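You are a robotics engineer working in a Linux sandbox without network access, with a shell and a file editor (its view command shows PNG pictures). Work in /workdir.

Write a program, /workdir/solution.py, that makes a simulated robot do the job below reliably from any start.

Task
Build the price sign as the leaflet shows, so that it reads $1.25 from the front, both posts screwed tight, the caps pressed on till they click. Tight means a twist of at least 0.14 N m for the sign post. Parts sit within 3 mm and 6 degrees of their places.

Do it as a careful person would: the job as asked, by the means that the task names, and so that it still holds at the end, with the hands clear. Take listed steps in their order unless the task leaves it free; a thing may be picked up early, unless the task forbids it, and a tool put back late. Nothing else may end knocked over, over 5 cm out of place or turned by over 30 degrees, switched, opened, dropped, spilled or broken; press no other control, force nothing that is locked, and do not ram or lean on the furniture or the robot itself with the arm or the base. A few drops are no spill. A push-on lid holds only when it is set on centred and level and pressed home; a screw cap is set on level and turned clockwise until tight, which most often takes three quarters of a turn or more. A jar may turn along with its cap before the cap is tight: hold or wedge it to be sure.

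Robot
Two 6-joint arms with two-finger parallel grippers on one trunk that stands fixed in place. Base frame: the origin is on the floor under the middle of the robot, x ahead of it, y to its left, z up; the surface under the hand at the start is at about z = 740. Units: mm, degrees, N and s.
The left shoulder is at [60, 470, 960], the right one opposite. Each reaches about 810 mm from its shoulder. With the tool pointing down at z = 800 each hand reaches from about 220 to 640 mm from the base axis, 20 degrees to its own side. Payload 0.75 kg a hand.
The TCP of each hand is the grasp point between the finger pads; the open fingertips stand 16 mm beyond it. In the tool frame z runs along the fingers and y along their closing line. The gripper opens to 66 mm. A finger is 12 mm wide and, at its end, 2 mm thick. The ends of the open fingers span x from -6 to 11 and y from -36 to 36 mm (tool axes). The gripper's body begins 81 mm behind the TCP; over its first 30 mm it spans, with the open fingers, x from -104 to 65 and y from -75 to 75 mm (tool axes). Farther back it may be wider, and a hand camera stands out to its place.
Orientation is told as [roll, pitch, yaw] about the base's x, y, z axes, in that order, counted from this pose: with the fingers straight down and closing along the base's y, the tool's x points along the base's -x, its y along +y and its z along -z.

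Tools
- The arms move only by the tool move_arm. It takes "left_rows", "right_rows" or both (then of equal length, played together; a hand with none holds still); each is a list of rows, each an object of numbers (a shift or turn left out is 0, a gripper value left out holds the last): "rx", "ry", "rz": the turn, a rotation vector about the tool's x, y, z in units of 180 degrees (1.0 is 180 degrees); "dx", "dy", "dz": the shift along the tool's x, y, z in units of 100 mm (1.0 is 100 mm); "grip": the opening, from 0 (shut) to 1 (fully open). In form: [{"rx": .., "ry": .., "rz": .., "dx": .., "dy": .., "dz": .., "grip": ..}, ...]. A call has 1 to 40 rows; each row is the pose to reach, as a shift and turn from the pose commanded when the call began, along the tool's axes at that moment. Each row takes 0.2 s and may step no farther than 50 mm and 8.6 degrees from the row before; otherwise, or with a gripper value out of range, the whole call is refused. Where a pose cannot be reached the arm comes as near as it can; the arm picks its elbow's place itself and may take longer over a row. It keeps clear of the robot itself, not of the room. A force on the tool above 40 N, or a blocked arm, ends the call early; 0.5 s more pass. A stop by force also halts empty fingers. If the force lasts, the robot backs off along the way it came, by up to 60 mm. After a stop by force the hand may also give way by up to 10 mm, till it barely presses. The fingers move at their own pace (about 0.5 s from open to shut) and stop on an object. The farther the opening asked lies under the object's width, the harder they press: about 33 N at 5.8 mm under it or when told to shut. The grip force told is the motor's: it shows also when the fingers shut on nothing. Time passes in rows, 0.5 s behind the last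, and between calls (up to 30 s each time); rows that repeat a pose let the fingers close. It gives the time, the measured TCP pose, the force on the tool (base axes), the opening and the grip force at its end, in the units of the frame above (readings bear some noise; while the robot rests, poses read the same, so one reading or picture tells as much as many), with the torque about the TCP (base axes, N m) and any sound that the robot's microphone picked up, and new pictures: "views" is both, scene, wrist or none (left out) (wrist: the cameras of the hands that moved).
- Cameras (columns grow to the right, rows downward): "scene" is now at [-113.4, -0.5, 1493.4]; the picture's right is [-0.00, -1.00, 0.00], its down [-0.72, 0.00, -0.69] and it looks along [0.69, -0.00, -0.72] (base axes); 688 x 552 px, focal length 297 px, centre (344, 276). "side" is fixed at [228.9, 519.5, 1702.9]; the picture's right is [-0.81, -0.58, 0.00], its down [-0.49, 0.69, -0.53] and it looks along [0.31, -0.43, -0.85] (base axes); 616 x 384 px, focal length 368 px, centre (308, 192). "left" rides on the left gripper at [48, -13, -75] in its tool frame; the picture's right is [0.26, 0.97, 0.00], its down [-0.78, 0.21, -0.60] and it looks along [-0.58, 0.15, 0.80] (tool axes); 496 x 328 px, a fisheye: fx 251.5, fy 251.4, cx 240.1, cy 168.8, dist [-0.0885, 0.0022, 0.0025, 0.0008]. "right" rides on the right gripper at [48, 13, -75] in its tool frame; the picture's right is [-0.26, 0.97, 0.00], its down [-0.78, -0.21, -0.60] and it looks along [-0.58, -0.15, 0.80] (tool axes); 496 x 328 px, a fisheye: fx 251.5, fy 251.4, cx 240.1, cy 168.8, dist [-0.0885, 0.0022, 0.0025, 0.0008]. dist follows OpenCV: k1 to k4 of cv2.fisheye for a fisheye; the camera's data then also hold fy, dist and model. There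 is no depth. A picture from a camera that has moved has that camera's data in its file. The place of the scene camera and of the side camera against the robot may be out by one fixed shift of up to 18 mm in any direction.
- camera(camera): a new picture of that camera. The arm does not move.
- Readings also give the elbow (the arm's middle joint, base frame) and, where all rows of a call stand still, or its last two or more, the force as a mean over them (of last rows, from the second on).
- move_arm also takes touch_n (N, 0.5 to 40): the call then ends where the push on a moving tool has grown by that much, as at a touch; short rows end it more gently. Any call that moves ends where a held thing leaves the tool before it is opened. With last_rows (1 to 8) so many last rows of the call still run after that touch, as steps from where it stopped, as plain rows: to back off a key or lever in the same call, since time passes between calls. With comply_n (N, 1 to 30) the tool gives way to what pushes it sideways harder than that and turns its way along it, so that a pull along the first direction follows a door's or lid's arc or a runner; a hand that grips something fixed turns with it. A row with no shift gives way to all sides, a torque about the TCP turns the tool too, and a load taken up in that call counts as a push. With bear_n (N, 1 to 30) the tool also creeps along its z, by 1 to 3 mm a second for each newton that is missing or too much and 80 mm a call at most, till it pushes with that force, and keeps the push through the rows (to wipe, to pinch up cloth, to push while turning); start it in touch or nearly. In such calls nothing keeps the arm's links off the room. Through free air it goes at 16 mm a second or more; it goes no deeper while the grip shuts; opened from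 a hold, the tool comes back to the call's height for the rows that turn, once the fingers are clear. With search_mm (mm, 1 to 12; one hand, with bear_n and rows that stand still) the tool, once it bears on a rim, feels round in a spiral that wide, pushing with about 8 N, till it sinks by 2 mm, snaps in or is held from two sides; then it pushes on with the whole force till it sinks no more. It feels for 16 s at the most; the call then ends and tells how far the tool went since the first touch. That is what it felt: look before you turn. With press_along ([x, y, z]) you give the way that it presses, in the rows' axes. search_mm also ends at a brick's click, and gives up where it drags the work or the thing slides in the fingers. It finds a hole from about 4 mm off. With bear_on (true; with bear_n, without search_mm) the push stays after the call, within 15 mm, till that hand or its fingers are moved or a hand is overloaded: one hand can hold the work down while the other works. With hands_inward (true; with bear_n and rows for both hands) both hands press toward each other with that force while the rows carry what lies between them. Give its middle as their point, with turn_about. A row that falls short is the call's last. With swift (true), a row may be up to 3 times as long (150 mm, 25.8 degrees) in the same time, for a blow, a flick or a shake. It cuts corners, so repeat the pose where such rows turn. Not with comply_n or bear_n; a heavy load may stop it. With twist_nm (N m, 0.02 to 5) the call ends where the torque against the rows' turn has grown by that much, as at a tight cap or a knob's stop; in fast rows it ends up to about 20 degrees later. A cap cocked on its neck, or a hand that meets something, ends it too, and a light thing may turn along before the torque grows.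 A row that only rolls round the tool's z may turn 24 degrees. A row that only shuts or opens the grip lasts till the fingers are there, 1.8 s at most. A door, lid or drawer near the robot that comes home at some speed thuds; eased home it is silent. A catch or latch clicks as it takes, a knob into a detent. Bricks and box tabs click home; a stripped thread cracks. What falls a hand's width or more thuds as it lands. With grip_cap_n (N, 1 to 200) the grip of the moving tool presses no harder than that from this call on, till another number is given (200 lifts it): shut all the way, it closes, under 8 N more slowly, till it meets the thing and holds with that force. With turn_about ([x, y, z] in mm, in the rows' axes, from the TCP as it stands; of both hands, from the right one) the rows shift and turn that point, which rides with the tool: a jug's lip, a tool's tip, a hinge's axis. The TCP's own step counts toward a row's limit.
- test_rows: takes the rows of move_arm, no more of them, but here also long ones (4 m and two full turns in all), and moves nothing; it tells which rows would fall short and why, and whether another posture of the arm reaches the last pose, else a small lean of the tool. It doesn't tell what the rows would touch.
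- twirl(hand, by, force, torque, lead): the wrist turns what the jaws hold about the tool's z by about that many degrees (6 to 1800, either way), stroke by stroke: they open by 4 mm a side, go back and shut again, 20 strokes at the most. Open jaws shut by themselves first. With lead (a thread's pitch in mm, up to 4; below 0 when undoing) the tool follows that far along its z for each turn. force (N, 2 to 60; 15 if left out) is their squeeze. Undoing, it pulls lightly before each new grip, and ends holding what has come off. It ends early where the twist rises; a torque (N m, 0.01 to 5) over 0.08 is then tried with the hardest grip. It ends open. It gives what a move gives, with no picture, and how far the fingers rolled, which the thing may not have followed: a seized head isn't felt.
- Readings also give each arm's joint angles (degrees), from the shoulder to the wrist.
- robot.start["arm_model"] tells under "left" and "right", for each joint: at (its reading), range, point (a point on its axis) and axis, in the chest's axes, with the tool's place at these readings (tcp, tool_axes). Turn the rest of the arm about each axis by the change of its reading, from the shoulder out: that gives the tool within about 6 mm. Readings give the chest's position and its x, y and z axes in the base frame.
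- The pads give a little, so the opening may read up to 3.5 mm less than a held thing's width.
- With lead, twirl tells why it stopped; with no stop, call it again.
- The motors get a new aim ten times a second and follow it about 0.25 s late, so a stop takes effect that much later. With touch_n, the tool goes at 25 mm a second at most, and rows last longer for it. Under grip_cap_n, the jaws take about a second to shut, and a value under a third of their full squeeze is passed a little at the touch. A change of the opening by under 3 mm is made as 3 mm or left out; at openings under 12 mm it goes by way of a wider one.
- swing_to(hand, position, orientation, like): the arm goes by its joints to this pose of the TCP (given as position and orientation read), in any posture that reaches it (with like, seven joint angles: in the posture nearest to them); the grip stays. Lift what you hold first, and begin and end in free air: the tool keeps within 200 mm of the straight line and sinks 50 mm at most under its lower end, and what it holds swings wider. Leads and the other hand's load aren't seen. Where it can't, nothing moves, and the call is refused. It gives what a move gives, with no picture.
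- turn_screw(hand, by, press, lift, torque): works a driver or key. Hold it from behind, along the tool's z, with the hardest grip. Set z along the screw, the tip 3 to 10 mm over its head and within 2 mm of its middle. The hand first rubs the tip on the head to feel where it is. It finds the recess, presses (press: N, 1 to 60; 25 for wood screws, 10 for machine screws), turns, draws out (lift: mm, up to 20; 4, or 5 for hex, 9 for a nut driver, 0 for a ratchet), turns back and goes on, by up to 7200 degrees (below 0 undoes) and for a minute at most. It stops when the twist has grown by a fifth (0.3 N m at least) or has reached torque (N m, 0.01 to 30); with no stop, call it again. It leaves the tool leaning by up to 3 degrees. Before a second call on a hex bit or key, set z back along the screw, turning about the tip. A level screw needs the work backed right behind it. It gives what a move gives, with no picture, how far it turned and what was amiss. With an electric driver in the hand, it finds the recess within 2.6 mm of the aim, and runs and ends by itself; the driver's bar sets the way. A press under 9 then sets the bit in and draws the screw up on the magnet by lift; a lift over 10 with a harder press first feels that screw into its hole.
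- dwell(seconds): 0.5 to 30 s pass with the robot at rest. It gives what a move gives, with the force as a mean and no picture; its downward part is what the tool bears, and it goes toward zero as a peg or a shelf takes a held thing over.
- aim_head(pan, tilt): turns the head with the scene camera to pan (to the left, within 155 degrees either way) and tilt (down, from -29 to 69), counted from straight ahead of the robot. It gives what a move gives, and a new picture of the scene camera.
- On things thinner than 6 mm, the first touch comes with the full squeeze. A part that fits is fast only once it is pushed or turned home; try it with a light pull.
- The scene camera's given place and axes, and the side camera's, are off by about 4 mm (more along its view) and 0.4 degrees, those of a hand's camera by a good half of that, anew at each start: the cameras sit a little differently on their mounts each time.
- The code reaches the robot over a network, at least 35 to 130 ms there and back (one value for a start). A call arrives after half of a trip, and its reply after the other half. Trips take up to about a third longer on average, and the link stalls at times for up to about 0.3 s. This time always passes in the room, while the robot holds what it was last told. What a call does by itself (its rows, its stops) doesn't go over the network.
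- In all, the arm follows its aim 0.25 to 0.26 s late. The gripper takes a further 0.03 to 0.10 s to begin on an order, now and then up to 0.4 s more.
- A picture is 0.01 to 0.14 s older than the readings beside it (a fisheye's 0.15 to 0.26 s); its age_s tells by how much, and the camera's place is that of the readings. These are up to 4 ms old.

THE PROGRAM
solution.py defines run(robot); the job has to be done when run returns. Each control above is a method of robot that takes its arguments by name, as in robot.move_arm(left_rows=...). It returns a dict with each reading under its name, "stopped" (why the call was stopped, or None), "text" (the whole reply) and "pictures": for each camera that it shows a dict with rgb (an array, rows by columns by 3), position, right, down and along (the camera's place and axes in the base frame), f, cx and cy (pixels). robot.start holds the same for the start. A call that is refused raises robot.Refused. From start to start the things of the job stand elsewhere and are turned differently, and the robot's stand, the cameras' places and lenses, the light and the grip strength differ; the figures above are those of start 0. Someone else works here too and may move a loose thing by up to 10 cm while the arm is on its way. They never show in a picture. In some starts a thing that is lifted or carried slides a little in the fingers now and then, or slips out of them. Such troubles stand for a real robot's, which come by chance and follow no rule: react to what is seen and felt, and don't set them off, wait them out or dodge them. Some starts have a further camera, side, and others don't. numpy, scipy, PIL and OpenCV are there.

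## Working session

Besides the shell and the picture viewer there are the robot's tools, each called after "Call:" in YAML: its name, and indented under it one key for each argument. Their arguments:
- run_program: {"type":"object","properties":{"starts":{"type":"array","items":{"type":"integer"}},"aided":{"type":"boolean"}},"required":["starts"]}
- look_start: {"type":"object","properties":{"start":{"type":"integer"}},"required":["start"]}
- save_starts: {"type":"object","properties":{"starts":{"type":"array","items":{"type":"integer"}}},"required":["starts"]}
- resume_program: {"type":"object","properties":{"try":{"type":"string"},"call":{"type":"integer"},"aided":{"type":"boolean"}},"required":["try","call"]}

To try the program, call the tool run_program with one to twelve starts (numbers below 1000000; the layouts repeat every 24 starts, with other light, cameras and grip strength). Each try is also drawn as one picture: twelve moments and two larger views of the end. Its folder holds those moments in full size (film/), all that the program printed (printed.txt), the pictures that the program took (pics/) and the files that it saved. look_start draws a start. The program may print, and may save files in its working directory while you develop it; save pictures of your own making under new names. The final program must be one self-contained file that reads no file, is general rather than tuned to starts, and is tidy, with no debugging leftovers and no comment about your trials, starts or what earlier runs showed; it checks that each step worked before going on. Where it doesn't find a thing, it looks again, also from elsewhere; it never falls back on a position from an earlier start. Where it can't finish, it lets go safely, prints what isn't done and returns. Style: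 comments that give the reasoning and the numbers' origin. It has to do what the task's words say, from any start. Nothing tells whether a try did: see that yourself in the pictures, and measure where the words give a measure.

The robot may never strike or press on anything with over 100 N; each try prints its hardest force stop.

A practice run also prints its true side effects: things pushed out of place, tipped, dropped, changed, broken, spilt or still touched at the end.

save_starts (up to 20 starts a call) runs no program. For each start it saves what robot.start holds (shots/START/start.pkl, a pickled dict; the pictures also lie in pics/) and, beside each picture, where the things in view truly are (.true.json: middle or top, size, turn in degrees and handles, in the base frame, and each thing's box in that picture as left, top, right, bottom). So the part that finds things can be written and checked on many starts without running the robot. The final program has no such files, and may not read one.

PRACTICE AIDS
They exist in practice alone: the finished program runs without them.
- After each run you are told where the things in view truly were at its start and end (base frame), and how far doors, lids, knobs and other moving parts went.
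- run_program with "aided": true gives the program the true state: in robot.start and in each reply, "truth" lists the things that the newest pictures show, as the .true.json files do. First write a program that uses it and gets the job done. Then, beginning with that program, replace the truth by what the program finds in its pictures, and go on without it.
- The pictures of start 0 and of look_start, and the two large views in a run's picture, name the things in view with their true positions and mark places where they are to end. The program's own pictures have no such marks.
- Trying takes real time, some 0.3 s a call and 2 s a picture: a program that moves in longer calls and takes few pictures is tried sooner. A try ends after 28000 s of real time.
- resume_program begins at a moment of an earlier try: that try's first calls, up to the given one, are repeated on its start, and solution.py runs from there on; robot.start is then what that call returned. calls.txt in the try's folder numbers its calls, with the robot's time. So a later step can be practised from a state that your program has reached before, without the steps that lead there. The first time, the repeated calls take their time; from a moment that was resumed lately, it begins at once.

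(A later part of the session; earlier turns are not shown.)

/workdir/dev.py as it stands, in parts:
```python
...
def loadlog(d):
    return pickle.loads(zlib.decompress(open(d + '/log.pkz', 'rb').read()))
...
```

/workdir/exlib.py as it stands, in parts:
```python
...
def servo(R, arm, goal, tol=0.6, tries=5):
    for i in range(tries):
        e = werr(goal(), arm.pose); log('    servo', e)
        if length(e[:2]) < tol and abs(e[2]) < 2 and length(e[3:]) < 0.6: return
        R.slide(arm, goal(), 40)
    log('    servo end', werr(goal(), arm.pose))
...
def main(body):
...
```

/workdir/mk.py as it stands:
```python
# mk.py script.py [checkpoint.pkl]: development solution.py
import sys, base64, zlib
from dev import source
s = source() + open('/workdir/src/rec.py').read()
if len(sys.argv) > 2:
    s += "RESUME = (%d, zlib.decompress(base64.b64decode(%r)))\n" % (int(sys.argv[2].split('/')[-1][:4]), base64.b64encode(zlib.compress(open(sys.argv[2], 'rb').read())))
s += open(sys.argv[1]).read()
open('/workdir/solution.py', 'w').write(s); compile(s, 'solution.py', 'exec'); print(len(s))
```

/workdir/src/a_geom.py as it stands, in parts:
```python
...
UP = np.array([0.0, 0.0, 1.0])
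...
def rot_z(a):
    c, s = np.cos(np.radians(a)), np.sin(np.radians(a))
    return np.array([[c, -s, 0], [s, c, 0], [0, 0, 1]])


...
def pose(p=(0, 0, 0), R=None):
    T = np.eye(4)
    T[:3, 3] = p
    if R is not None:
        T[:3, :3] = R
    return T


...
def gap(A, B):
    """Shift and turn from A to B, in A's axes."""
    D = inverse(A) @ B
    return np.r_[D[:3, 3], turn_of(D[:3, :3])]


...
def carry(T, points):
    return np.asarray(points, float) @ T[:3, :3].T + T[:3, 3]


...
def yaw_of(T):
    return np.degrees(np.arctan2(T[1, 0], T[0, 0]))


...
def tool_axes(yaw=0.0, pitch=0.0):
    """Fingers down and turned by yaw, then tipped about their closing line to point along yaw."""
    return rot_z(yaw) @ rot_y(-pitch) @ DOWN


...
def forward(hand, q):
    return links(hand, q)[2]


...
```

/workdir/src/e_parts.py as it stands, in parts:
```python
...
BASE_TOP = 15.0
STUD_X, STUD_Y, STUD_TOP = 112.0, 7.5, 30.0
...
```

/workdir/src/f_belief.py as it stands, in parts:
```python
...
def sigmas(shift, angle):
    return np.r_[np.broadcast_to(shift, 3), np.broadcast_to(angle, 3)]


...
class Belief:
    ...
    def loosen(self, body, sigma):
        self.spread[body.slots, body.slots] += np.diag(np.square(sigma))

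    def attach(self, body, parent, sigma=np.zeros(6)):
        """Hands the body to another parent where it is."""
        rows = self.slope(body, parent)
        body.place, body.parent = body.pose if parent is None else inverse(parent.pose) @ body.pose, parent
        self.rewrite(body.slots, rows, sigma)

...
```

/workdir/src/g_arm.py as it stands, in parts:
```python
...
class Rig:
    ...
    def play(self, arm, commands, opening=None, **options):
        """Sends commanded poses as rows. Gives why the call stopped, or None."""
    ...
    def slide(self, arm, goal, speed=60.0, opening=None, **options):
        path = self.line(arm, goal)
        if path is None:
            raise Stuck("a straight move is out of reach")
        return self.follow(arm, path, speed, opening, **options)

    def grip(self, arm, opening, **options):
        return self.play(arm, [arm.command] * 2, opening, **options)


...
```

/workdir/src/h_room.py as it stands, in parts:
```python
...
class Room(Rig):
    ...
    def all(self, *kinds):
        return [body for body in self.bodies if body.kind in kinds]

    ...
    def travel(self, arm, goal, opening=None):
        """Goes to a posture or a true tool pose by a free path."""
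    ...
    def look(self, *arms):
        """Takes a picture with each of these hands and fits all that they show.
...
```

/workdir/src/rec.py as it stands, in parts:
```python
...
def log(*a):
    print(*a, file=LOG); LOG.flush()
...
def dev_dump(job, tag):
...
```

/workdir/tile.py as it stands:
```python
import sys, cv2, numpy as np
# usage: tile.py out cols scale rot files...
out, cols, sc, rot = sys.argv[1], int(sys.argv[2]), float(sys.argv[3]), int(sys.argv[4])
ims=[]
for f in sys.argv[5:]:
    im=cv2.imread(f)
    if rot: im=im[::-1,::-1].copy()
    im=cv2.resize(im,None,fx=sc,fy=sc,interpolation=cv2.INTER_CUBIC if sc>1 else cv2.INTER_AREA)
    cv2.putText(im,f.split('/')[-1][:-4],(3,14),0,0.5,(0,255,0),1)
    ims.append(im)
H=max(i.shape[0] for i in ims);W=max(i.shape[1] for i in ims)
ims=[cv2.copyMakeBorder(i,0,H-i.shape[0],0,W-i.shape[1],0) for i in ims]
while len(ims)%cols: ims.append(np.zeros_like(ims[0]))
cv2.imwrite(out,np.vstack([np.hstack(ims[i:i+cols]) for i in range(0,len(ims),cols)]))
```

Call:
run_program:
  starts: [5]
  aided: true

```text
start 5: the program ran to its end; ended at 152 s after 56 calls; force stops 0; side effects: none; picture: runs/007_start5/film.png
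truly, at the start (base frame, mm): sign base middle [355.0, 120.0, 755.0], turned 75.0 degrees; tile rail middle [473.0, -227.0, 750.0], turned -96.0 degrees; five tile middle [588.0, -162.0, 780.0], turned -90.0 degrees; dollar tile middle [588.0, -266.0, 780.0], turned -90.0 degrees; point tile middle [588.0, -318.0, 780.0], turned -90.0 degrees; two tile middle [653.0, -188.0, 812.0], turned -90.0 degrees; one tile middle [653.0, -292.0, 812.0], turned -90.0 degrees; grooved rail middle [355.0, -162.0, 751.0], turned -58.0 degrees; red header card middle [660.0, 320.0, 786.0], turned -90.0 degrees; white foot card middle [616.0, 320.0, 767.0], turned -90.0 degrees; sign post middle [508.0, 223.0, 813.0], turned 93.0 degrees; sign post middle [382.0, 321.0, 813.0], turned 122.0 degrees; post cap middle [449.0, 377.0, 751.0], turned -173.0 degrees; post cap middle [558.0, 440.0, 751.0], turned 121.0 degrees; divider middle [513.0, -635.0, 773.0], turned 0.0 degrees; divider middle [513.0, -595.0, 773.0], turned 0.0 degrees
truly, at the end (base frame, mm): sign base middle [355.0, 121.0, 755.0], turned 76.0 degrees; tile rail middle [473.0, -227.0, 750.0], turned -96.0 degrees; five tile middle [588.0, -162.0, 780.0], turned -90.0 degrees; dollar tile middle [588.0, -266.0, 780.0], turned -90.0 degrees; point tile middle [588.0, -318.0, 780.0], turned -90.0 degrees; two tile middle [653.0, -188.0, 812.0], turned -90.0 degrees; one tile middle [653.0, -292.0, 812.0], turned -90.0 degrees; grooved rail middle [355.0, -162.0, 751.0], turned -58.0 degrees; red header card middle [660.0, 320.0, 786.0], turned -90.0 degrees; white foot card middle [616.0, 320.0, 767.0], turned -90.0 degrees; sign post middle [508.0, 223.0, 813.0], turned 93.0 degrees; sign post middle [375.0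, 231.0, 834.0], turned -70.0 degrees; post cap middle [449.0, 377.0, 751.0], turned -173.0 degrees; post cap middle [558.0, 440.0, 751.0], turned 121.0 degrees; three tile middle [588.0, -214.0, 780.0], turned -90.0 degrees; seven tile middle [653.0, -240.0, 812.0], turned -90.0 degrees
```

```bash
cd /workdir && cut -c1-420 runs/007_start5/log.txt; ls runs/007_start5 runs/007_start5/dbg; tail -8 runs/007_start5/calls.txt
```

```text
  look #9 left 0.5s: base 0.94/190 s1.2 d12.3, foot card 0.94/17 s0.9 d5.8, cap 1.00/16 s0.3 d1.8, cap 1.00/15 s1.1 d6.1, post 0.93/79 s1.0 d2.5, post 0.84/76 s0.8 d2.7
 base [354.6 119.  740. ] 75.7; tile rail [ 474.  -230.9  740. ] -96.0; grooved rail [ 357.7 -160.7  740. ] -58.0; post [507.7 223.  740. ] 93.0; post [381.  321.3 740. ] 122.0; cap [448.3 378.7 740. ] -173.0; cap [557.8 442.9 740. ] 121.0
  look #12 left 0.3s: stand 0.94/100 s4.4 d16.4, header card 0.75/86 s3.6 d5.7, foot card 0.77/55 s3.2 d5.3, cap 0.10/20 s0.8 d0.0, post 0.77/122 s6.4 d8.8
 base [347.1 124.7 740. ] 73.4; tile rail [ 474.  -230.9  740. ] -96.0; grooved rail [ 357.7 -160.7  740. ] -58.0; post [506.4 222.4 740. ] 93.0; post [382.3 326.  740. ] 122.0; cap [451.7 381.2 740. ] -173.0; cap [564.  441.4 740. ] 121.0
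  look #15 left 0.2s: base 0.94/19 s1.6 d5.4, stand 0.88/100 s4.1 d4.4, header card 0.84/105 s4.1 d6.9, foot card 0.75/63 s5.1 d4.0, cap 1.00/24 s3.7 d4.3, post 0.97/71 s6.3 d2.6
 base [349.6 123.6 740. ] 74.2; tile rail [ 474.  -230.9  740. ] -96.0; grooved rail [ 357.7 -160.7  740. ] -58.0; post [507.  223.6 740. ] 93.0; post [381.8 325.5 740. ] 122.0; cap [450.5 381.9 740. ] -173.0; cap [561.3 444.8 740. ] 121.0
  look #18 left 0.3s: stand 0.86/129 s3.9 d9.0, header card 0.90/75 s6.3 d4.6, foot card 0.59/62 s4.2 d1.6, cap 0.09/23 s0.7 d0.0, post 0.22/100 s1.5 d0.0, post 0.70/87 s3.7 d2.9
 base [351.2 122.2 740. ] 74.8; tile rail [ 474.  -230.9  740. ] -96.0; grooved rail [ 357.7 -160.7  740. ] -58.0; post [507.8 223.9 740. ] 93.0; post [380.7 324.4 740. ] 122.0; cap [449.4 381.7 740. ] -173.0; cap [560.6 446.4 740. ] 121.0
  look #21 left 0.2s: base 0.97/191 s5.2 d7.5, stand 0.66/104 s3.7 d3.3, header card 0.77/103 s2.4 d0.8, foot card 0.67/42 s0.7 d0.1, post 0.86/100 s4.1 d1.4
 base [352.7 122.5 740. ] 75.2; tile rail [ 474.  -230.9  740. ] -96.0; grooved rail [ 357.7 -160.7  740. ] -58.0; post [508.1 224.9 740. ] 93.0; post [381.4 324.  740. ] 122.0; cap [449.7 381.9 740. ] -173.0; cap [560.9 446.2 740. ] 121.0
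  look #24 left 0.2s: base 0.82/143 s2.2 d2.4, stand 0.53/78 s1.7 d1.1, header card 1.00/25 s0.4 d0.3, cap 1.00/21 s1.2 d0.7, cap 1.00/20 s1.5 d0.6, post 0.86/113 s2.7 d0.4, post 0.84/117 s3.7 d0.9
  look #27 left 0.3s: base 0.87/146 s0.8 d0.2, stand 0.50/78 s0.7 d0.3, header card 0.99/21 s0.3 d0.1, cap 1.00/20 s0.8 d0.3, cap 1.00/21 s0.7 d0.2, post 0.92/115 s1.2 d0.0, post 0.85/121 s1.5 d0.3
    servo [-0.68  0.2   0.71  0.17  0.2   0.03]
  gripped 11.8 33.4
  look #32 left 0.2s: base 0.86/60 s0.8 d0.7, stand 0.96/46 s1.4 d1.4, header card 1.00/20 s1.7 d0.8, cap 1.00/25 s1.3 d0.4, cap 1.00/23 s1.5 d0.4, post 0.80/134 s1.8 d1.6
  in hand [-1.33 -1.28  1.68 -0.8   0.41  0.45] [0.32 0.26 0.29 0.15 0.2  1.08]
  look #36 left 0.2s: base 0.92/133 s3.2 d2.3, stand 0.55/98 s3.7 d2.2, header card 0.99/32 s2.1 d1.1, foot card 0.45/27 s0.8 d0.2, post 0.92/132 s4.2 d1.1, post 0.80/135 s0.9 d0.1
  look #37 right 0.2s: base 0.92/167 s2.3 d10.3, post 0.91/82 s0.6 d0.4, post 0.90/75 s2.3 d0.7
 base [353.9 121.6 740. ] 75.5; tile rail [ 474.  -230.9  740. ] -96.0; grooved rail [ 357.7 -160.7  740. ] -58.0; post [508.4 225.6 740. ] 93.0; post [372.6 231.8 782.9] 92.8; cap [448.9 382.  740. ] -173.0; cap [559.3 446.5 740. ] 121.0
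  look #40 left 0.4s: base 0.82/138 s1.8 d1.0, stand 0.61/99 s2.1 d0.8, header card 1.00/30 s0.9 d0.2, grooved rail 0.92/42 s2.4 d11.8, foot card 0.40/21 s0.4 d0.0, post 0.91/140 s2.8 d0.5, post 0.78/132 s0.9 d0.0
  look #41 right 0.2s: base 0.95/165 s1.4 d0.4, post 0.84/85 s0.7 d0.1, post 0.94/84 s2.1 d0.5
doubt [0.16 0.16 0.19 0.08 0.11 1.04]
    servo [ 0.38 -0.46 -0.32 -0.01 -0.05  0.04]
== checkpoint over stud at call 41 t=50.6
  #42 t=52.5 move_arm {'touch_n': 12} -> p[376.4, 231.8, 857.1] o[0.4, 1.7, -90.5] F[1.2, -0.9, 2.6] T[0.06, 0.32, 0.07] w11.8 | left joints allow a turn about the tool's z of: [120.0, -220.0]
down 28 [-0.    0.27 28.29] [1.2, -0.9, 2.6]
  #43 t=53.7 move_arm {'touch_n': 12} -> p[376.4, 232.0, 852.5] o[0.4, 1.7, -90.5] F[1.4, -0.5, 3.2] T[0.15, 0.26, 0.07] w11.8 | left joints allow a turn about the tool's z of: [120.0, -220.0]
down 23 [ 0.21  0.09 23.9 ] [1.4, -0.5, 3.2]
  #44 t=55.3 move_arm {'touch_n': 12} -> p[377.0, 232.7, 849.8] o[0.4, 1.8, -90.6] F[-2.2, 0.3, 0.2] T[-0.19, -0.38, -0.04] w11.8 | left joints allow a turn about the tool's z of: [120.0, -220.0] / stopped in row 3 (left hand): the force on the tool changed by as much as was asked; the commanded pose now lies on the row's line, as far along as the tool got
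down 18 [ 1.24 -0.35 21.27] [-2.2, 0.3, 0.2]
  #45 t=57.0 move_arm {'touch_n': 12} -> p[376.9, 232.7, 849.7] o[0.5, 1.4, -90.7] F[-1.6, 1.0, -1.4] T[-0.15, -0.42, -0.08] w11.8 | left joints allow a turn about the tool's z of: [120.0, -220.0] / stopped in row 5 (left hand): the force on the tool changed by as much as was asked; the commanded pose now lies on the row's line, as far along as the tool got
down 13 [ 0.88 -0.8  21.25] [-1.6, 1.0, -1.4]
  look #47 left 0.2s: base 0.65/155 s2.4 d0.9, stand 0.52/92 s1.5 d0.7, header card 1.00/25 s0.8 d0.3, grooved rail 0.94/45 s0.7 d0.6, foot card 0.26/17 s0.2 d0.0, post 0.94/134 s1.8 d0.3, post 0.78/127 s1.4 d0.1
  look #48 right 0.1s: base 0.95/154 s0.9 d0.2, post 0.88/83 s0.5 d0.1, post 0.90/83 s1.6 d0.4
== checkpoint down at call 48 t=58.1
  #49 t=76.0 move_arm {'bear_n': 8, 'search_mm': 4} -> p[376.0, 233.4, 847.8] o[1.9, -0.3, -90.7] F[14.9, -11.1, 6.4] T[0.09, 0.36, -0.01] w11.8 | left joints allow a turn about the tool's z of: [120.0, -220.0] / the left tool went since the first touch: [-0.5, 0.3, -1.4]
search [-0.54 -2.87 19.33]
  look #51 left 0.3s: base 0.82/154 s2.1 d1.1, stand 0.56/85 s0.6 d0.2, header card 0.99/26 s0.3 d0.1, grooved rail 0.93/38 s0.3 d0.5, foot card 0.28/20 s0.2 d0.0, post 0.93/136 s1.4 d0.2, post 0.44/131 s4.3 d0.0
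  look #52 right 0.1s: base 0.96/151 s1.0 d0.2, post 0.85/85 s0.7 d0.2, post 0.62/80 s3.8 d0.7
== checkpoint searched at call 52 t=77.0
  #53 t=150.5 twirl {'hand': 'left', 'by': 720, 'force': 30, 'torque': 0.2, 'lead': 1.5} -> p[377.8, 232.4, 837.5] o[-1.5, 0.1, 178.5] F[0.7, -1.3, 2.9] T[0.2, 0.2, -0.02] w65.9 | fingers rolled: 174.0 / strokes: 5
  look #55 left 0.3s: base 0.00/219 s7.3 d0.0, grooved rail 0.93/62 s4.0 d7.0, post 0.58/168 s1.5 d2.5
  look #56 right 0.1s: base 0.98/148 s1.8 d0.1, post 0.88/84 s1.0 d0.1, post 0.71/67 s1.8 d1.5
 base [354.7 121.2 740. ] 75.7; tile rail [ 474.  -230.9  740. ] -96.0; grooved rail [ 353.8 -156.1  740. ] -56.4; post [509.2 225.6 740. ] 93.0; post [374.2 233.8 747.3] 1.5; cap [449.1 381.8 740. ] -173.0; cap [559.3 446.5 740. ] 121.0
runs/007_start5:
calls.txt
ck
dbg
film
film.png
log.pkz
log.txt
pics
printed.txt
solution.py

runs/007_start5/dbg:
0009_left.jpg
0012_left.jpg
0015_left.jpg
0018_left.jpg
0021_left.jpg
0024_left.jpg
0027_left.jpg
0032_left.jpg
0036_left.jpg
0037_right.jpg
0040_left.jpg
0041_right.jpg
0047_left.jpg
0048_right.jpg
0051_left.jpg
0052_right.jpg
0055_left.jpg
0056_right.jpg
49 76.0 s move_arm
50 77.0 s dwell
51 77.1 s camera
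52 77.2 s camera
53 150.5 s twirl
54 151.5 s dwell
55 151.6 s camera
56 151.7 s camera
```

```bash
cd /workdir && python - <<'EOF'
from dev import *
L=loadlog('runs/007_start5')
for c,kw,r in L:
    if c=='twirl': print([k for k in r if not k.startswith(('left','right'))]); print('\n'.join(l for l in r['text'].split('\n') if not l.startswith(('right','chest','truth')))[:1500]); print([t for t in r.get('truth',[]) if 'post' in t['name']])
    if c=='camera' and 'truth' in r: print([(t['centre'],t['yaw'],t['tilt']) for t in r['truth'] if t['name']=='sign post' and t['centre'][0]<450], end=' ')
EOF
python tile.py v/a.png 2 0.75 0 runs/007_start5/dbg/{0040_left,0041_right,0052_right,0056_right}.jpg
```

```text
[([382.0, 321.0, 813.0], 122.0, 0)] [([382.0, 321.0, 813.0], 122.0, 0)] [([382.0, 321.0, 813.0], 122.0, 0)] [([382.0, 321.0, 813.0], 122.0, 0)] [([382.0, 321.0, 813.0], 122.0, 0)] [([382.0, 321.0, 813.0], 122.0, 0)] [([382.0, 321.0, 813.0], 122.0, 0)] [([382.0, 321.0, 813.0], 122.0, 0)] [([382.0, 321.0, 813.0], 122.0, 0)] [([382.0, 321.0, 813.0], 122.0, 0)] [([383.0, 320.0, 860.0], 122.0, 0)] [([375.0, 229.0, 857.0], 93.0, 1)] [([375.0, 229.0, 856.0], 93.0, 1)] [([376.0, 229.0, 846.0], 93.0, 1)] [([376.0, 229.0, 846.0], 93.0, 1)] [([376.0, 230.0, 834.0], 93.0, 0)] [([376.0, 230.0, 834.0], 93.0, 0)] [([376.0, 230.0, 834.0], 96.0, 0)] [([376.0, 230.0, 834.0], 96.0, 0)] ['stopped', 'text', 'clock', 'chest position', 'chest axes', 'head pan, tilt', 'fingers rolled', 'strokes', 'truth', 'pictures']
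clock: 150.5
left_position: [377.8, 232.4, 837.5]
left_orientation: [-1.5, 0.1, 178.5]
left_contact_force: [0.7, -1.3, 2.9]
left_mean force: [1.52, -1.47, 2.99]
left_torque: [0.2, 0.2, -0.02]
left_grip_width: 65.9
left_grasp_force: 0.0
left_joint angles: [37.4, 20.7, 0.0, 106.8, -1.6, 53.3, -143.2]
left_elbow: [188.1, 372.0, 1219.9]
head pan, tilt: [-0.1, 48.1]
fingers rolled: 174.0
strokes: 5
[{'name': 'sign post', 'centre': [508.0, 223.0, 813.0], 'size': [26.0, 26.0, 146.0], 'yaw': 93.0, 'tilt': 0, 'foot_top_z': [740.0, 886.0]}, {'name': 'sign post', 'centre': [375.0, 231.0, 834.0], 'size': [26.0, 26.0, 146.0], 'yaw': -70.0, 'tilt': 0, 'foot_top_z': [761.0, 907.0]}, {'name': 'post cap', 'centre': [449.0, 377.0, 751.0], 'size': [20.0, 20.0, 22.0], 'yaw': -173.0, 'tilt': 0, 'foot_top_z': [740.0, 762.0]}, {'name': 'post cap', 'centre': [558.0, 440.0, 751.0], 'size': [20.0, 20.0, 22.0], 'yaw': 121.0, 'tilt': 0, 'foot_top_z': [740.0, 762.0]}]
[([375.0, 231.0, 834.0], -70.0, 0)] [([375.0, 231.0, 834.0], -70.0, 0)] 
```

View /workdir/v/a.png

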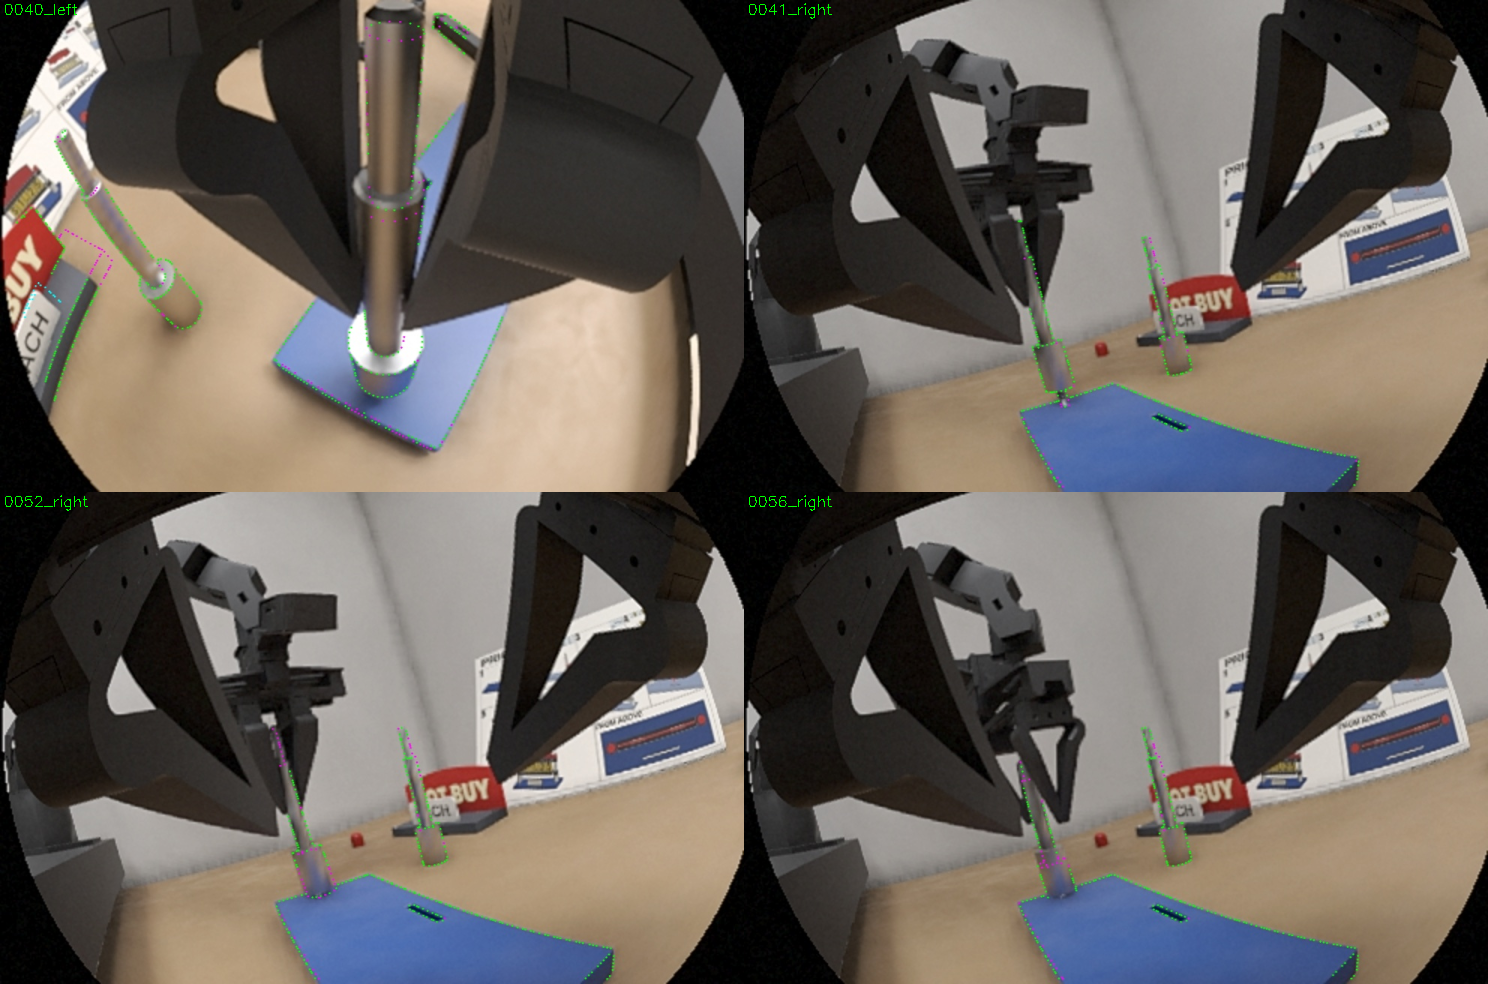

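```bash
cd /workdir && cat > ex3.py <<'EOF'
def tr(r, cam='right', names=('sign post', 'sign base')):
    t = r.camera(camera=cam)['truth']; log('   TRUTH', [(x['name'], x['centre'], x['yaw'], x['tilt']) for x in t if x['name'] in names and x['centre'][0] < 450])
def roll(R, arm, by, step=20, **kw):
    n = int(np.ceil(abs(by) / step)); C = arm.command; q0 = arm.q[5]
    s = R.play(arm, [C @ pose(R=rot_z(by * (i + 1) / n)) for i in range(n)], **kw); log('   rolled', q0, arm.q[5], arm.pose[:3, 3], s is not None); return s
def body(R, r):
    L, Rt = R.left, R.right
    R.slide(L, L.pose, 20); tr(r)
    for k in range(8):
        s = roll(R, L, L.q[5] + 165, twist_nm=0.2); tr(r)
        if s and k > 0: break
        R.grip(L, 24); roll(R, L, L.q[5] - 165, 23.5); R.grip(L, 0)
    dev_dump(R, 'turned')
run = main(body)
EOF
cat exlib.py ex3.py > /tmp/ex.py; python mk.py /tmp/ex.py runs/007_start5/ck/0048_down.pkl
```

```text
202101
```

Call:
resume_program:
  try: "007_start5"
  call: 48
  aided: true

```text
start 5: the program ran to its end; ended at 111 s after 29 calls; force stops 0; side effects: sign post is still touched; picture: runs/008_start5/film.png
truly, at the start (base frame, mm): sign base middle [355.0, 120.0, 755.0], turned 75.0 degrees; tile rail middle [473.0, -227.0, 750.0], turned -96.0 degrees; five tile middle [588.0, -162.0, 780.0], turned -90.0 degrees; dollar tile middle [588.0, -266.0, 780.0], turned -90.0 degrees; point tile middle [588.0, -318.0, 780.0], turned -90.0 degrees; two tile middle [653.0, -188.0, 812.0], turned -90.0 degrees; one tile middle [653.0, -292.0, 812.0], turned -90.0 degrees; grooved rail middle [355.0, -162.0, 751.0], turned -58.0 degrees; red header card middle [660.0, 320.0, 786.0], turned -90.0 degrees; white foot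 card middle [616.0, 320.0, 767.0], turned -90.0 degrees; sign post middle [508.0, 223.0, 813.0], turned 93.0 degrees; sign post middle [382.0, 321.0, 813.0], turned 122.0 degrees; post cap middle [449.0, 377.0, 751.0], turned -173.0 degrees; post cap middle [558.0, 440.0, 751.0], turned 121.0 degrees; divider middle [513.0, -635.0, 773.0], turned 0.0 degrees; divider middle [513.0, -595.0, 773.0], turned 0.0 degrees
truly, at the end (base frame, mm): sign base middle [359.0, 123.0, 755.0], turned 74.0 degrees; tile rail middle [473.0, -227.0, 750.0], turned -96.0 degrees; five tile middle [588.0, -162.0, 780.0], turned -90.0 degrees; dollar tile middle [588.0, -266.0, 780.0], turned -90.0 degrees; point tile middle [588.0, -318.0, 780.0], turned -90.0 degrees; two tile middle [653.0, -188.0, 812.0], turned -90.0 degrees; one tile middle [653.0, -292.0, 812.0], turned -90.0 degrees; grooved rail middle [355.0, -162.0, 751.0], turned -58.0 degrees; red header card middle [660.0, 320.0, 786.0], turned -90.0 degrees; white foot card middle [616.0, 320.0, 767.0], turned -90.0 degrees; sign post middle [508.0, 223.0, 813.0], turned 93.0 degrees; sign post middle [382.0, 232.0, 829.0], turned 102.0 degrees; post cap middle [449.0, 377.0, 751.0], turned -173.0 degrees; post cap middle [558.0, 440.0, 751.0], turned 121.0 degrees; three tile middle [588.0, -214.0, 780.0], turned -90.0 degrees; seven tile middle [653.0, -240.0, 812.0], turned -90.0 degrees
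```

```bash
cd /workdir && cut -c1-330 runs/008_start5/log.txt | sed 's/left joints allow a turn about the tool.s z of//'
```

```text
   TRUTH [('sign base', [355.0, 120.0, 755.0], 75.0, 0), ('sign post', [376.0, 230.0, 834.0], 93.0, 0)]
  #51 t=60.9 move_arm {'twist_nm': 0.2} -> p[376.9, 231.8, 849.4] o[-1.1, 0.1, 157.1] F[8.5, -6.1, -6.0] T[0.32, 0.12, -0.02] w11.8 | : [10.0, -340.0]
   rolled -52.518272666279564 -164.63796904870492 [371.6  232.13 853.35] False
   TRUTH [('sign base', [355.0, 120.0, 755.0], 76.0, 0), ('sign post', [375.0, 231.0, 834.0], -19.0, 0)]
   rolled -164.6660289897244 164.62000444724563 [368.77 235.59 852.96] False
  #56 t=71.6 move_arm {'twist_nm': 0.2} -> p[371.4, 234.7, 848.1] o[-1.4, -1.0, 157.2] F[-1.6, 0.7, 1.1] T[-0.19, -0.18, 0.04] w11.5 | : [10.0, -340.0]
   rolled 164.7848058761902 -164.39796124822183 [366.11 234.85 852.1 ] False
   TRUTH [('sign base', [353.0, 122.0, 755.0], 76.0, 0), ('sign post', [373.0, 232.0, 833.0], 20.0, 0)]
   rolled -165.32430525993206 164.98195462025208 [367.98 235.94 853.03] False
  #61 t=81.3 move_arm {'twist_nm': 0.2} -> p[372.7, 234.1, 848.1] o[-1.4, -0.6, 156.9] F[1.2, -0.1, 1.2] T[0.1, -0.13, -0.01] w11.5 | : [10.0, -340.0]
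   rolled 165.2494549745815 -164.60113810508025 [367.54 234.47 852.08] False
   TRUTH [('sign base', [353.0, 122.0, 755.0], 76.0, 0), ('sign post', [372.0, 233.0, 832.0], 52.0, 0)]
   rolled -164.8177460879291 164.70838558644692 [367.83 235.79 852.79] False
  #66 t=91.2 move_arm {'twist_nm': 0.2} -> p[372.8, 234.0, 848.3] o[-1.4, -0.6, 156.6] F[0.9, -1.5, -1.5] T[0.06, -0.22, -0.01] w11.5 | : [10.0, -340.0]
   rolled 165.0623770019455 -164.89391440533618 [367.63 234.38 852.28] False
   TRUTH [('sign base', [353.0, 122.0, 755.0], 76.0, 0), ('sign post', [372.0, 233.0, 831.0], 83.0, 0)]
   rolled -165.11054939075575 164.51582690924207 [369.32 235.42 853.54] False
  #71 t=100.9 move_arm {'twist_nm': 0.2} -> p[373.4, 233.9, 848.7] o[-1.2, -0.5, 157.5] F[-2.1, 2.4, -1.6] T[0.15, 0.0, 0.05] w11.5 | : [10.0, -340.0]
   rolled 164.90409093497286 -164.25331061727593 [368.31 234.26 852.72] False
   TRUTH [('sign base', [353.0, 122.0, 755.0], 77.0, 0), ('sign post', [372.0, 233.0, 829.0], 114.0, 0)]
   rolled -164.1905678429271 163.3290811516936 [368.49 235.86 853.64] False
  #76 t=111.3 move_arm {'twist_nm': 0.2} -> p[370.1, 233.8, 849.9] o[1.6, 0.7, 1.8] F[-3.4, 1.1, 0.0] T[-0.23, -0.29, -0.02] w6.3 | : [210.0, -130.0] / stopped in row 8 (left hand): the torque grew by the amount asked; the commanded pose is now the measured one
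   rolled 163.85342422488566 40.04023846308537 [368.2  237.13 853.88] True
   TRUTH [('sign base', [359.0, 123.0, 755.0], 74.0, 0), ('sign post', [382.0, 232.0, 829.0], 102.0, 0)]
== checkpoint turned at call 77 t=111.3
```

```bash
cd /workdir && head -3 runs/008_start5/calls.txt; tail -2 runs/008_start5/calls.txt; cat >> exlib.py <<'EOF'
def tr(r, cam='right', names=('sign post', 'sign base')):
    t = r.camera(camera=cam)['truth']; log('   TRUTH', [(x['name'], x['centre'], x['yaw'], x['tilt']) for x in t if x['name'] in names and x['centre'][0] < 450])
def roll(R, arm, by, step=20, **kw):
    n = int(np.ceil(abs(by) / step)); C = arm.command; q0 = arm.q[5]
    s = R.play(arm, [C @ pose(R=rot_z(by * (i + 1) / n)) for i in range(n)], **kw)
    log('   rolled %.1f %.1f' % (q0, arm.q[5]), arm.pose[:3, 3], 'lag %.2f' % gap(forward(arm.hand, arm.q), arm.command)[5], 'T', R.reply[arm.hand + '_torque'], 'w', arm.opening, s is not None); return s
EOF
cat > ex3.py <<'EOF'
def body(R, r):
    L, Rt = R.left, R.right; base = R.all('base')[0]; post = L.held
    for b in R.all('stand', 'header card', 'foot card'): b.lost = True
    R.slide(L, L.pose, 20)
    stud = lambda: carry(base.pose, (-STUD_X, STUD_Y, 0))
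    G = lambda h: pose(stud() + UP * (BASE_TOP + 22.5 + h), tool_axes(62, 25) ) @ pose((-4, 0, 0))
    R.travel(Rt, G(30), opening=40); R.look(Rt); R.slide(Rt, G(0)); servo(R, Rt, lambda: G(0), 1, 2); R.grip(Rt, 0); log('stud', Rt.opening)
    roll(R, L, L.q[5] + 165)
    R.belief.attach(post, base, sigmas(1, 1)); L.held = None
    for k in range(5):
        R.grip(L, 24); roll(R, L, L.q[5] - 160, 23.5)
        R.belief.loosen(base, sigmas((1, 1, 0), (0, 0, .5))); R.belief.loosen(post, sigmas((0, 0, 1), 0)); R.look(L)
        goal = lambda: pose(post.pose[:3, 3] + UP * 92, tool_axes(yaw_of(L.pose) + 180)) @ pose((-1, 0, 0))
        servo(R, L, goal, 0.8, 3); log('post on base', post.place[:3, 3], 'in hand', gap(L.pose, post.pose)[:3]); R.grip(L, 0)
        if k < 4: roll(R, L, L.q[5] + 165, twist_nm=0.15); tr(r, 'left')
    dev_dump(R, 'four')
    for k in range(14):
        roll(R, L, 12, 12)
        if k % 2: tr(r, 'left')
        if L.opening < 10: break
run = main(body)
EOF
cat exlib.py ex3.py > /tmp/ex.py; python mk.py /tmp/ex.py runs/007_start5/ck/0048_down.pkl
```

```text
1 1.5 s swing_to
2 3.2 s swing_to
3 3.2 s camera
76 111.3 s move_arm
77 111.3 s camera
203160
```

Call:
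resume_program:
  try: "007_start5"
  call: 48
  aided: true

```text
start 5: the program ran to its end; ended at 140 s after 72 calls; force stops 0; side effects: sign base is still touched; sign post is still touched; picture: runs/009_start5/film.png
truly, at the start (base frame, mm): sign base middle [355.0, 120.0, 755.0], turned 75.0 degrees; tile rail middle [473.0, -227.0, 750.0], turned -96.0 degrees; five tile middle [588.0, -162.0, 780.0], turned -90.0 degrees; dollar tile middle [588.0, -266.0, 780.0], turned -90.0 degrees; point tile middle [588.0, -318.0, 780.0], turned -90.0 degrees; two tile middle [653.0, -188.0, 812.0], turned -90.0 degrees; one tile middle [653.0, -292.0, 812.0], turned -90.0 degrees; grooved rail middle [355.0, -162.0, 751.0], turned -58.0 degrees; red header card middle [660.0, 320.0, 786.0], turned -90.0 degrees; white foot card middle [616.0, 320.0, 767.0], turned -90.0 degrees; sign post middle [508.0, 223.0, 813.0], turned 93.0 degrees; sign post middle [382.0, 321.0, 813.0], turned 122.0 degrees; post cap middle [449.0, 377.0, 751.0], turned -173.0 degrees; post cap middle [558.0, 440.0, 751.0], turned 121.0 degrees; divider middle [513.0, -635.0, 773.0], turned 0.0 degrees; divider middle [513.0, -595.0, 773.0], turned 0.0 degrees
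truly, at the end (base frame, mm): sign base middle [354.0, 121.0, 755.0], turned 76.0 degrees; tile rail middle [473.0, -227.0, 750.0], turned -96.0 degrees; five tile middle [588.0, -162.0, 780.0], turned -90.0 degrees; dollar tile middle [588.0, -266.0, 780.0], turned -90.0 degrees; point tile middle [588.0, -318.0, 780.0], turned -90.0 degrees; two tile middle [653.0, -188.0, 812.0], turned -90.0 degrees; one tile middle [653.0, -292.0, 812.0], turned -90.0 degrees; grooved rail middle [355.0, -162.0, 751.0], turned -58.0 degrees; red header card middle [660.0, 320.0, 786.0], turned -90.0 degrees; white foot card middle [616.0, 320.0, 767.0], turned -90.0 degrees; sign post middle [508.0, 223.0, 813.0], turned 93.0 degrees; sign post middle [374.0, 231.0, 829.0], turned 88.0 degrees; post cap middle [449.0, 377.0, 751.0], turned -173.0 degrees; post cap middle [558.0, 440.0, 751.0], turned 121.0 degrees; three tile middle [588.0, -214.0, 780.0], turned -90.0 degrees; seven tile middle [653.0, -240.0, 812.0], turned -90.0 degrees
```

```bash
cd /workdir && cut -c1-250 runs/009_start5/log.txt | sed 's/left joints allow a turn about the tool.s z of//' | grep -v "servo \["
```

```text
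  look #52 right 0.2s: base 0.96/252 s3.8 d2.0, tile rail 0.99/18 s0.8 d4.1, post 0.94/84 s0.5 d0.2, post 0.89/37 s0.9 d0.3
    servo end [ 1.03 -0.66  0.4   0.21 -0.08  0.05]
stud 7.0
   rolled -52.5 -164.6 [370.58 232.17 853.4 ] lag 0.33 T [0.04, -0.17, -0.01] w 11.8 False
   rolled -164.8 159.6 [368.65 234.53 853.62] lag -0.06 T [-0.01, 0.12, 0.05] w 23.7 False
  look #61 left 0.2s: base 0.98/113 s4.7 d6.6, cap 1.00/18 s2.1 d3.4, post 0.79/186 s4.1 d4.7
post on base [111.97   8.16  22.05] in hand [ 0.27 -0.87 92.51]
  #64 t=82.2 move_arm {'twist_nm': 0.15} -> p[375.1, 232.3, 850.1] o[-1.3, -0.3, 157.1] F[2.3, -2.6, -0.6] T[0.27, 0.29, 0.02] w11.5 | : [10.0, -340.0]
   rolled 160.1 -164.4 [372.28 232.38 853.94] lag 0.53 T [0.27, 0.29, 0.02] w 11.5 False
   TRUTH [('sign base', [354.0, 121.0, 755.0], 76.0, 0), ('sign post', [374.0, 231.0, 833.0], 20.0, 0)]
   rolled -164.6 159.1 [372.21 232.34 854.44] lag -0.52 T [0.12, 0.03, -0.05] w 23.7 False
  look #69 left 0.1s: base 1.00/113 s1.0 d0.8, cap 1.00/15 s0.7 d0.6, post 0.83/185 s2.1 d0.5
post on base [112.     7.91  21.7 ] in hand [ 1.04 -0.6  93.38]
  #72 t=94.2 move_arm {'twist_nm': 0.15} -> p[374.7, 232.5, 850.5] o[-1.6, -0.3, 156.9] F[-0.3, -0.2, -1.8] T[0.1, -0.13, -0.09] w11.5 | : [10.0, -340.0]
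   rolled 159.2 -164.3 [371.79 232.73 854.24] lag 0.48 T [0.1, -0.13, -0.09] w 11.5 False
   TRUTH [('sign base', [354.0, 121.0, 755.0], 76.0, 0), ('sign post', [374.0, 231.0, 832.0], 56.0, 0)]
   rolled -164.7 159.4 [371.39 233.53 855.15] lag -0.53 T [0.06, -0.01, -0.08] w 23.7 False
  look #77 left 0.1s: base 0.97/112 s1.3 d1.0, cap 1.00/19 s0.4 d0.4, post 0.82/187 s1.4 d0.8
    servo end [ 1.59 -0.23  1.82 -0.31 -0.39  0.  ]
post on base [112.01   7.79  20.85] in hand [-0.78  1.53 93.81]
  #82 t=107.8 move_arm {'twist_nm': 0.15} -> p[376.9, 231.9, 850.0] o[-1.4, 0.2, 156.8] F[-1.4, 1.6, 0.1] T[0.31, 0.19, -0.02] w11.8 | : [10.0, -340.0]
   rolled 159.3 -164.6 [374.   232.26 853.82] lag 0.57 T [0.31, 0.19, -0.02] w 11.8 False
   TRUTH [('sign base', [354.0, 121.0, 755.0], 76.0, 0), ('sign post', [374.0, 231.0, 831.0], 90.0, 0)]
   rolled -165.0 160.0 [373.5  232.04 854.82] lag 0.01 T [0.01, -0.02, -0.02] w 23.7 False
  look #87 left 0.2s: base 0.98/117 s1.3 d0.6, cap 0.91/22 s0.3 d0.3, post 0.83/184 s1.6 d1.2
    servo end [-0.11 -0.34  0.79  0.01 -0.04  0.  ]
post on base [111.99   7.73  19.65] in hand [ 0.76 -0.21 92.79]
  #92 t=121.2 move_arm {'twist_nm': 0.15} -> p[376.0, 232.3, 847.7] o[-1.7, -0.4, 156.3] F[-1.8, 0.5, 0.4] T[0.33, 0.24, 0.0] w11.8 | : [10.0, -340.0]
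   rolled 159.9 -164.9 [372.91 232.51 851.43] lag 0.20 T [0.33, 0.24, 0.0] w 11.8 False
   TRUTH [('sign base', [354.0, 121.0, 755.0], 76.0, 0), ('sign post', [374.0, 231.0, 829.0], 125.0, 0)]
   rolled -165.6 160.0 [375.47 233.41 852.15] lag -0.35 T [-0.11, -0.18, -0.01] w 23.7 False
  look #97 left 0.1s: base 0.99/111 s0.8 d0.4, cap 1.00/19 s0.3 d0.3, post 0.87/183 s1.5 d1.2
post on base [112.01   7.69  18.39] in hand [ 0.59  0.64 92.31]
== checkpoint four at call 99 t=129.0
   rolled 160.1 148.4 [372.02 234.13 850.31] lag 0.53 T [0.19, 0.19, 0.09] w 11.8 False
   rolled 148.4 136.5 [372.1  234.42 850.2 ] lag 0.54 T [0.28, 0.14, 0.02] w 11.8 False
   TRUTH [('sign base', [354.0, 121.0, 755.0], 76.0, 0), ('sign post', [374.0, 231.0, 829.0], 102.0, 0)]
   rolled 136.5 124.8 [372.24 234.68 850.2 ] lag 0.84 T [0.16, 0.06, 0.09] w 11.8 False
   rolled 124.8 113.3 [372.62 235.39 849.91] lag 1.44 T [-0.25, -0.3, 0.24] w 11.8 False
   TRUTH [('sign base', [354.0, 121.0, 755.0], 76.0, 0), ('sign post', [374.0, 231.0, 829.0], 93.0, 0)]
   rolled 113.3 100.9 [373.26 236.27 850.12] lag 1.35 T [0.05, -0.15, 0.15] w 11.8 False
   rolled 100.9 88.9 [374.54 237.1  850.19] lag 1.05 T [0.16, 0.15, 0.07] w 11.8 False
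   TRUTH [('sign base', [354.0, 121.0, 755.0], 76.0, 0), ('sign post', [374.0, 231.0, 829.0], 88.0, 0)]
   rolled 88.9 77.5 [374.76 236.59 850.01] lag 1.85 T [0.18, 0.07, 0.17] w 11.8 False
   rolled 77.5 65.4 [374.86 236.11 850.1 ] lag 1.65 T [-0.2, -0.27, 0.11] w 11.8 False
   TRUTH [('sign base', [354.0, 121.0, 755.0], 76.0, 0), ('sign post', [374.0, 231.0, 829.0], 88.0, 0)]
   rolled 65.4 53.2 [373.93 235.21 850.09] lag 1.25 T [-0.23, -0.22, 0.12] w 11.8 False
   rolled 53.2 41.7 [374.   235.11 849.98] lag 1.75 T [0.0, -0.05, 0.18] w 11.8 False
   TRUTH [('sign base', [354.0, 121.0, 755.0], 76.0, 0), ('sign post', [374.0, 231.0, 829.0], 88.0, 0)]
   rolled 41.7 28.8 [373.75 235.02 849.97] lag 0.74 T [-0.22, -0.22, 0.13] w 11.8 False
   rolled 28.8 17.2 [373.98 234.91 849.89] lag 1.43 T [0.01, -0.12, 0.12] w 11.8 False
   TRUTH [('sign base', [354.0, 121.0, 755.0], 76.0, 0), ('sign post', [374.0, 231.0, 829.0], 88.0, 0)]
   rolled 17.2 5.5 [374.12 234.81 849.86] lag 1.33 T [-0.02, 0.1, 0.24] w 11.8 False
   rolled 5.5 -7.0 [374.24 234.72 849.77] lag 1.03 T [0.04, -0.09, 0.01] w 11.8 False
   TRUTH [('sign base', [354.0, 121.0, 755.0], 76.0, 0), ('sign post', [374.0, 231.0, 829.0], 88.0, 0)]
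```

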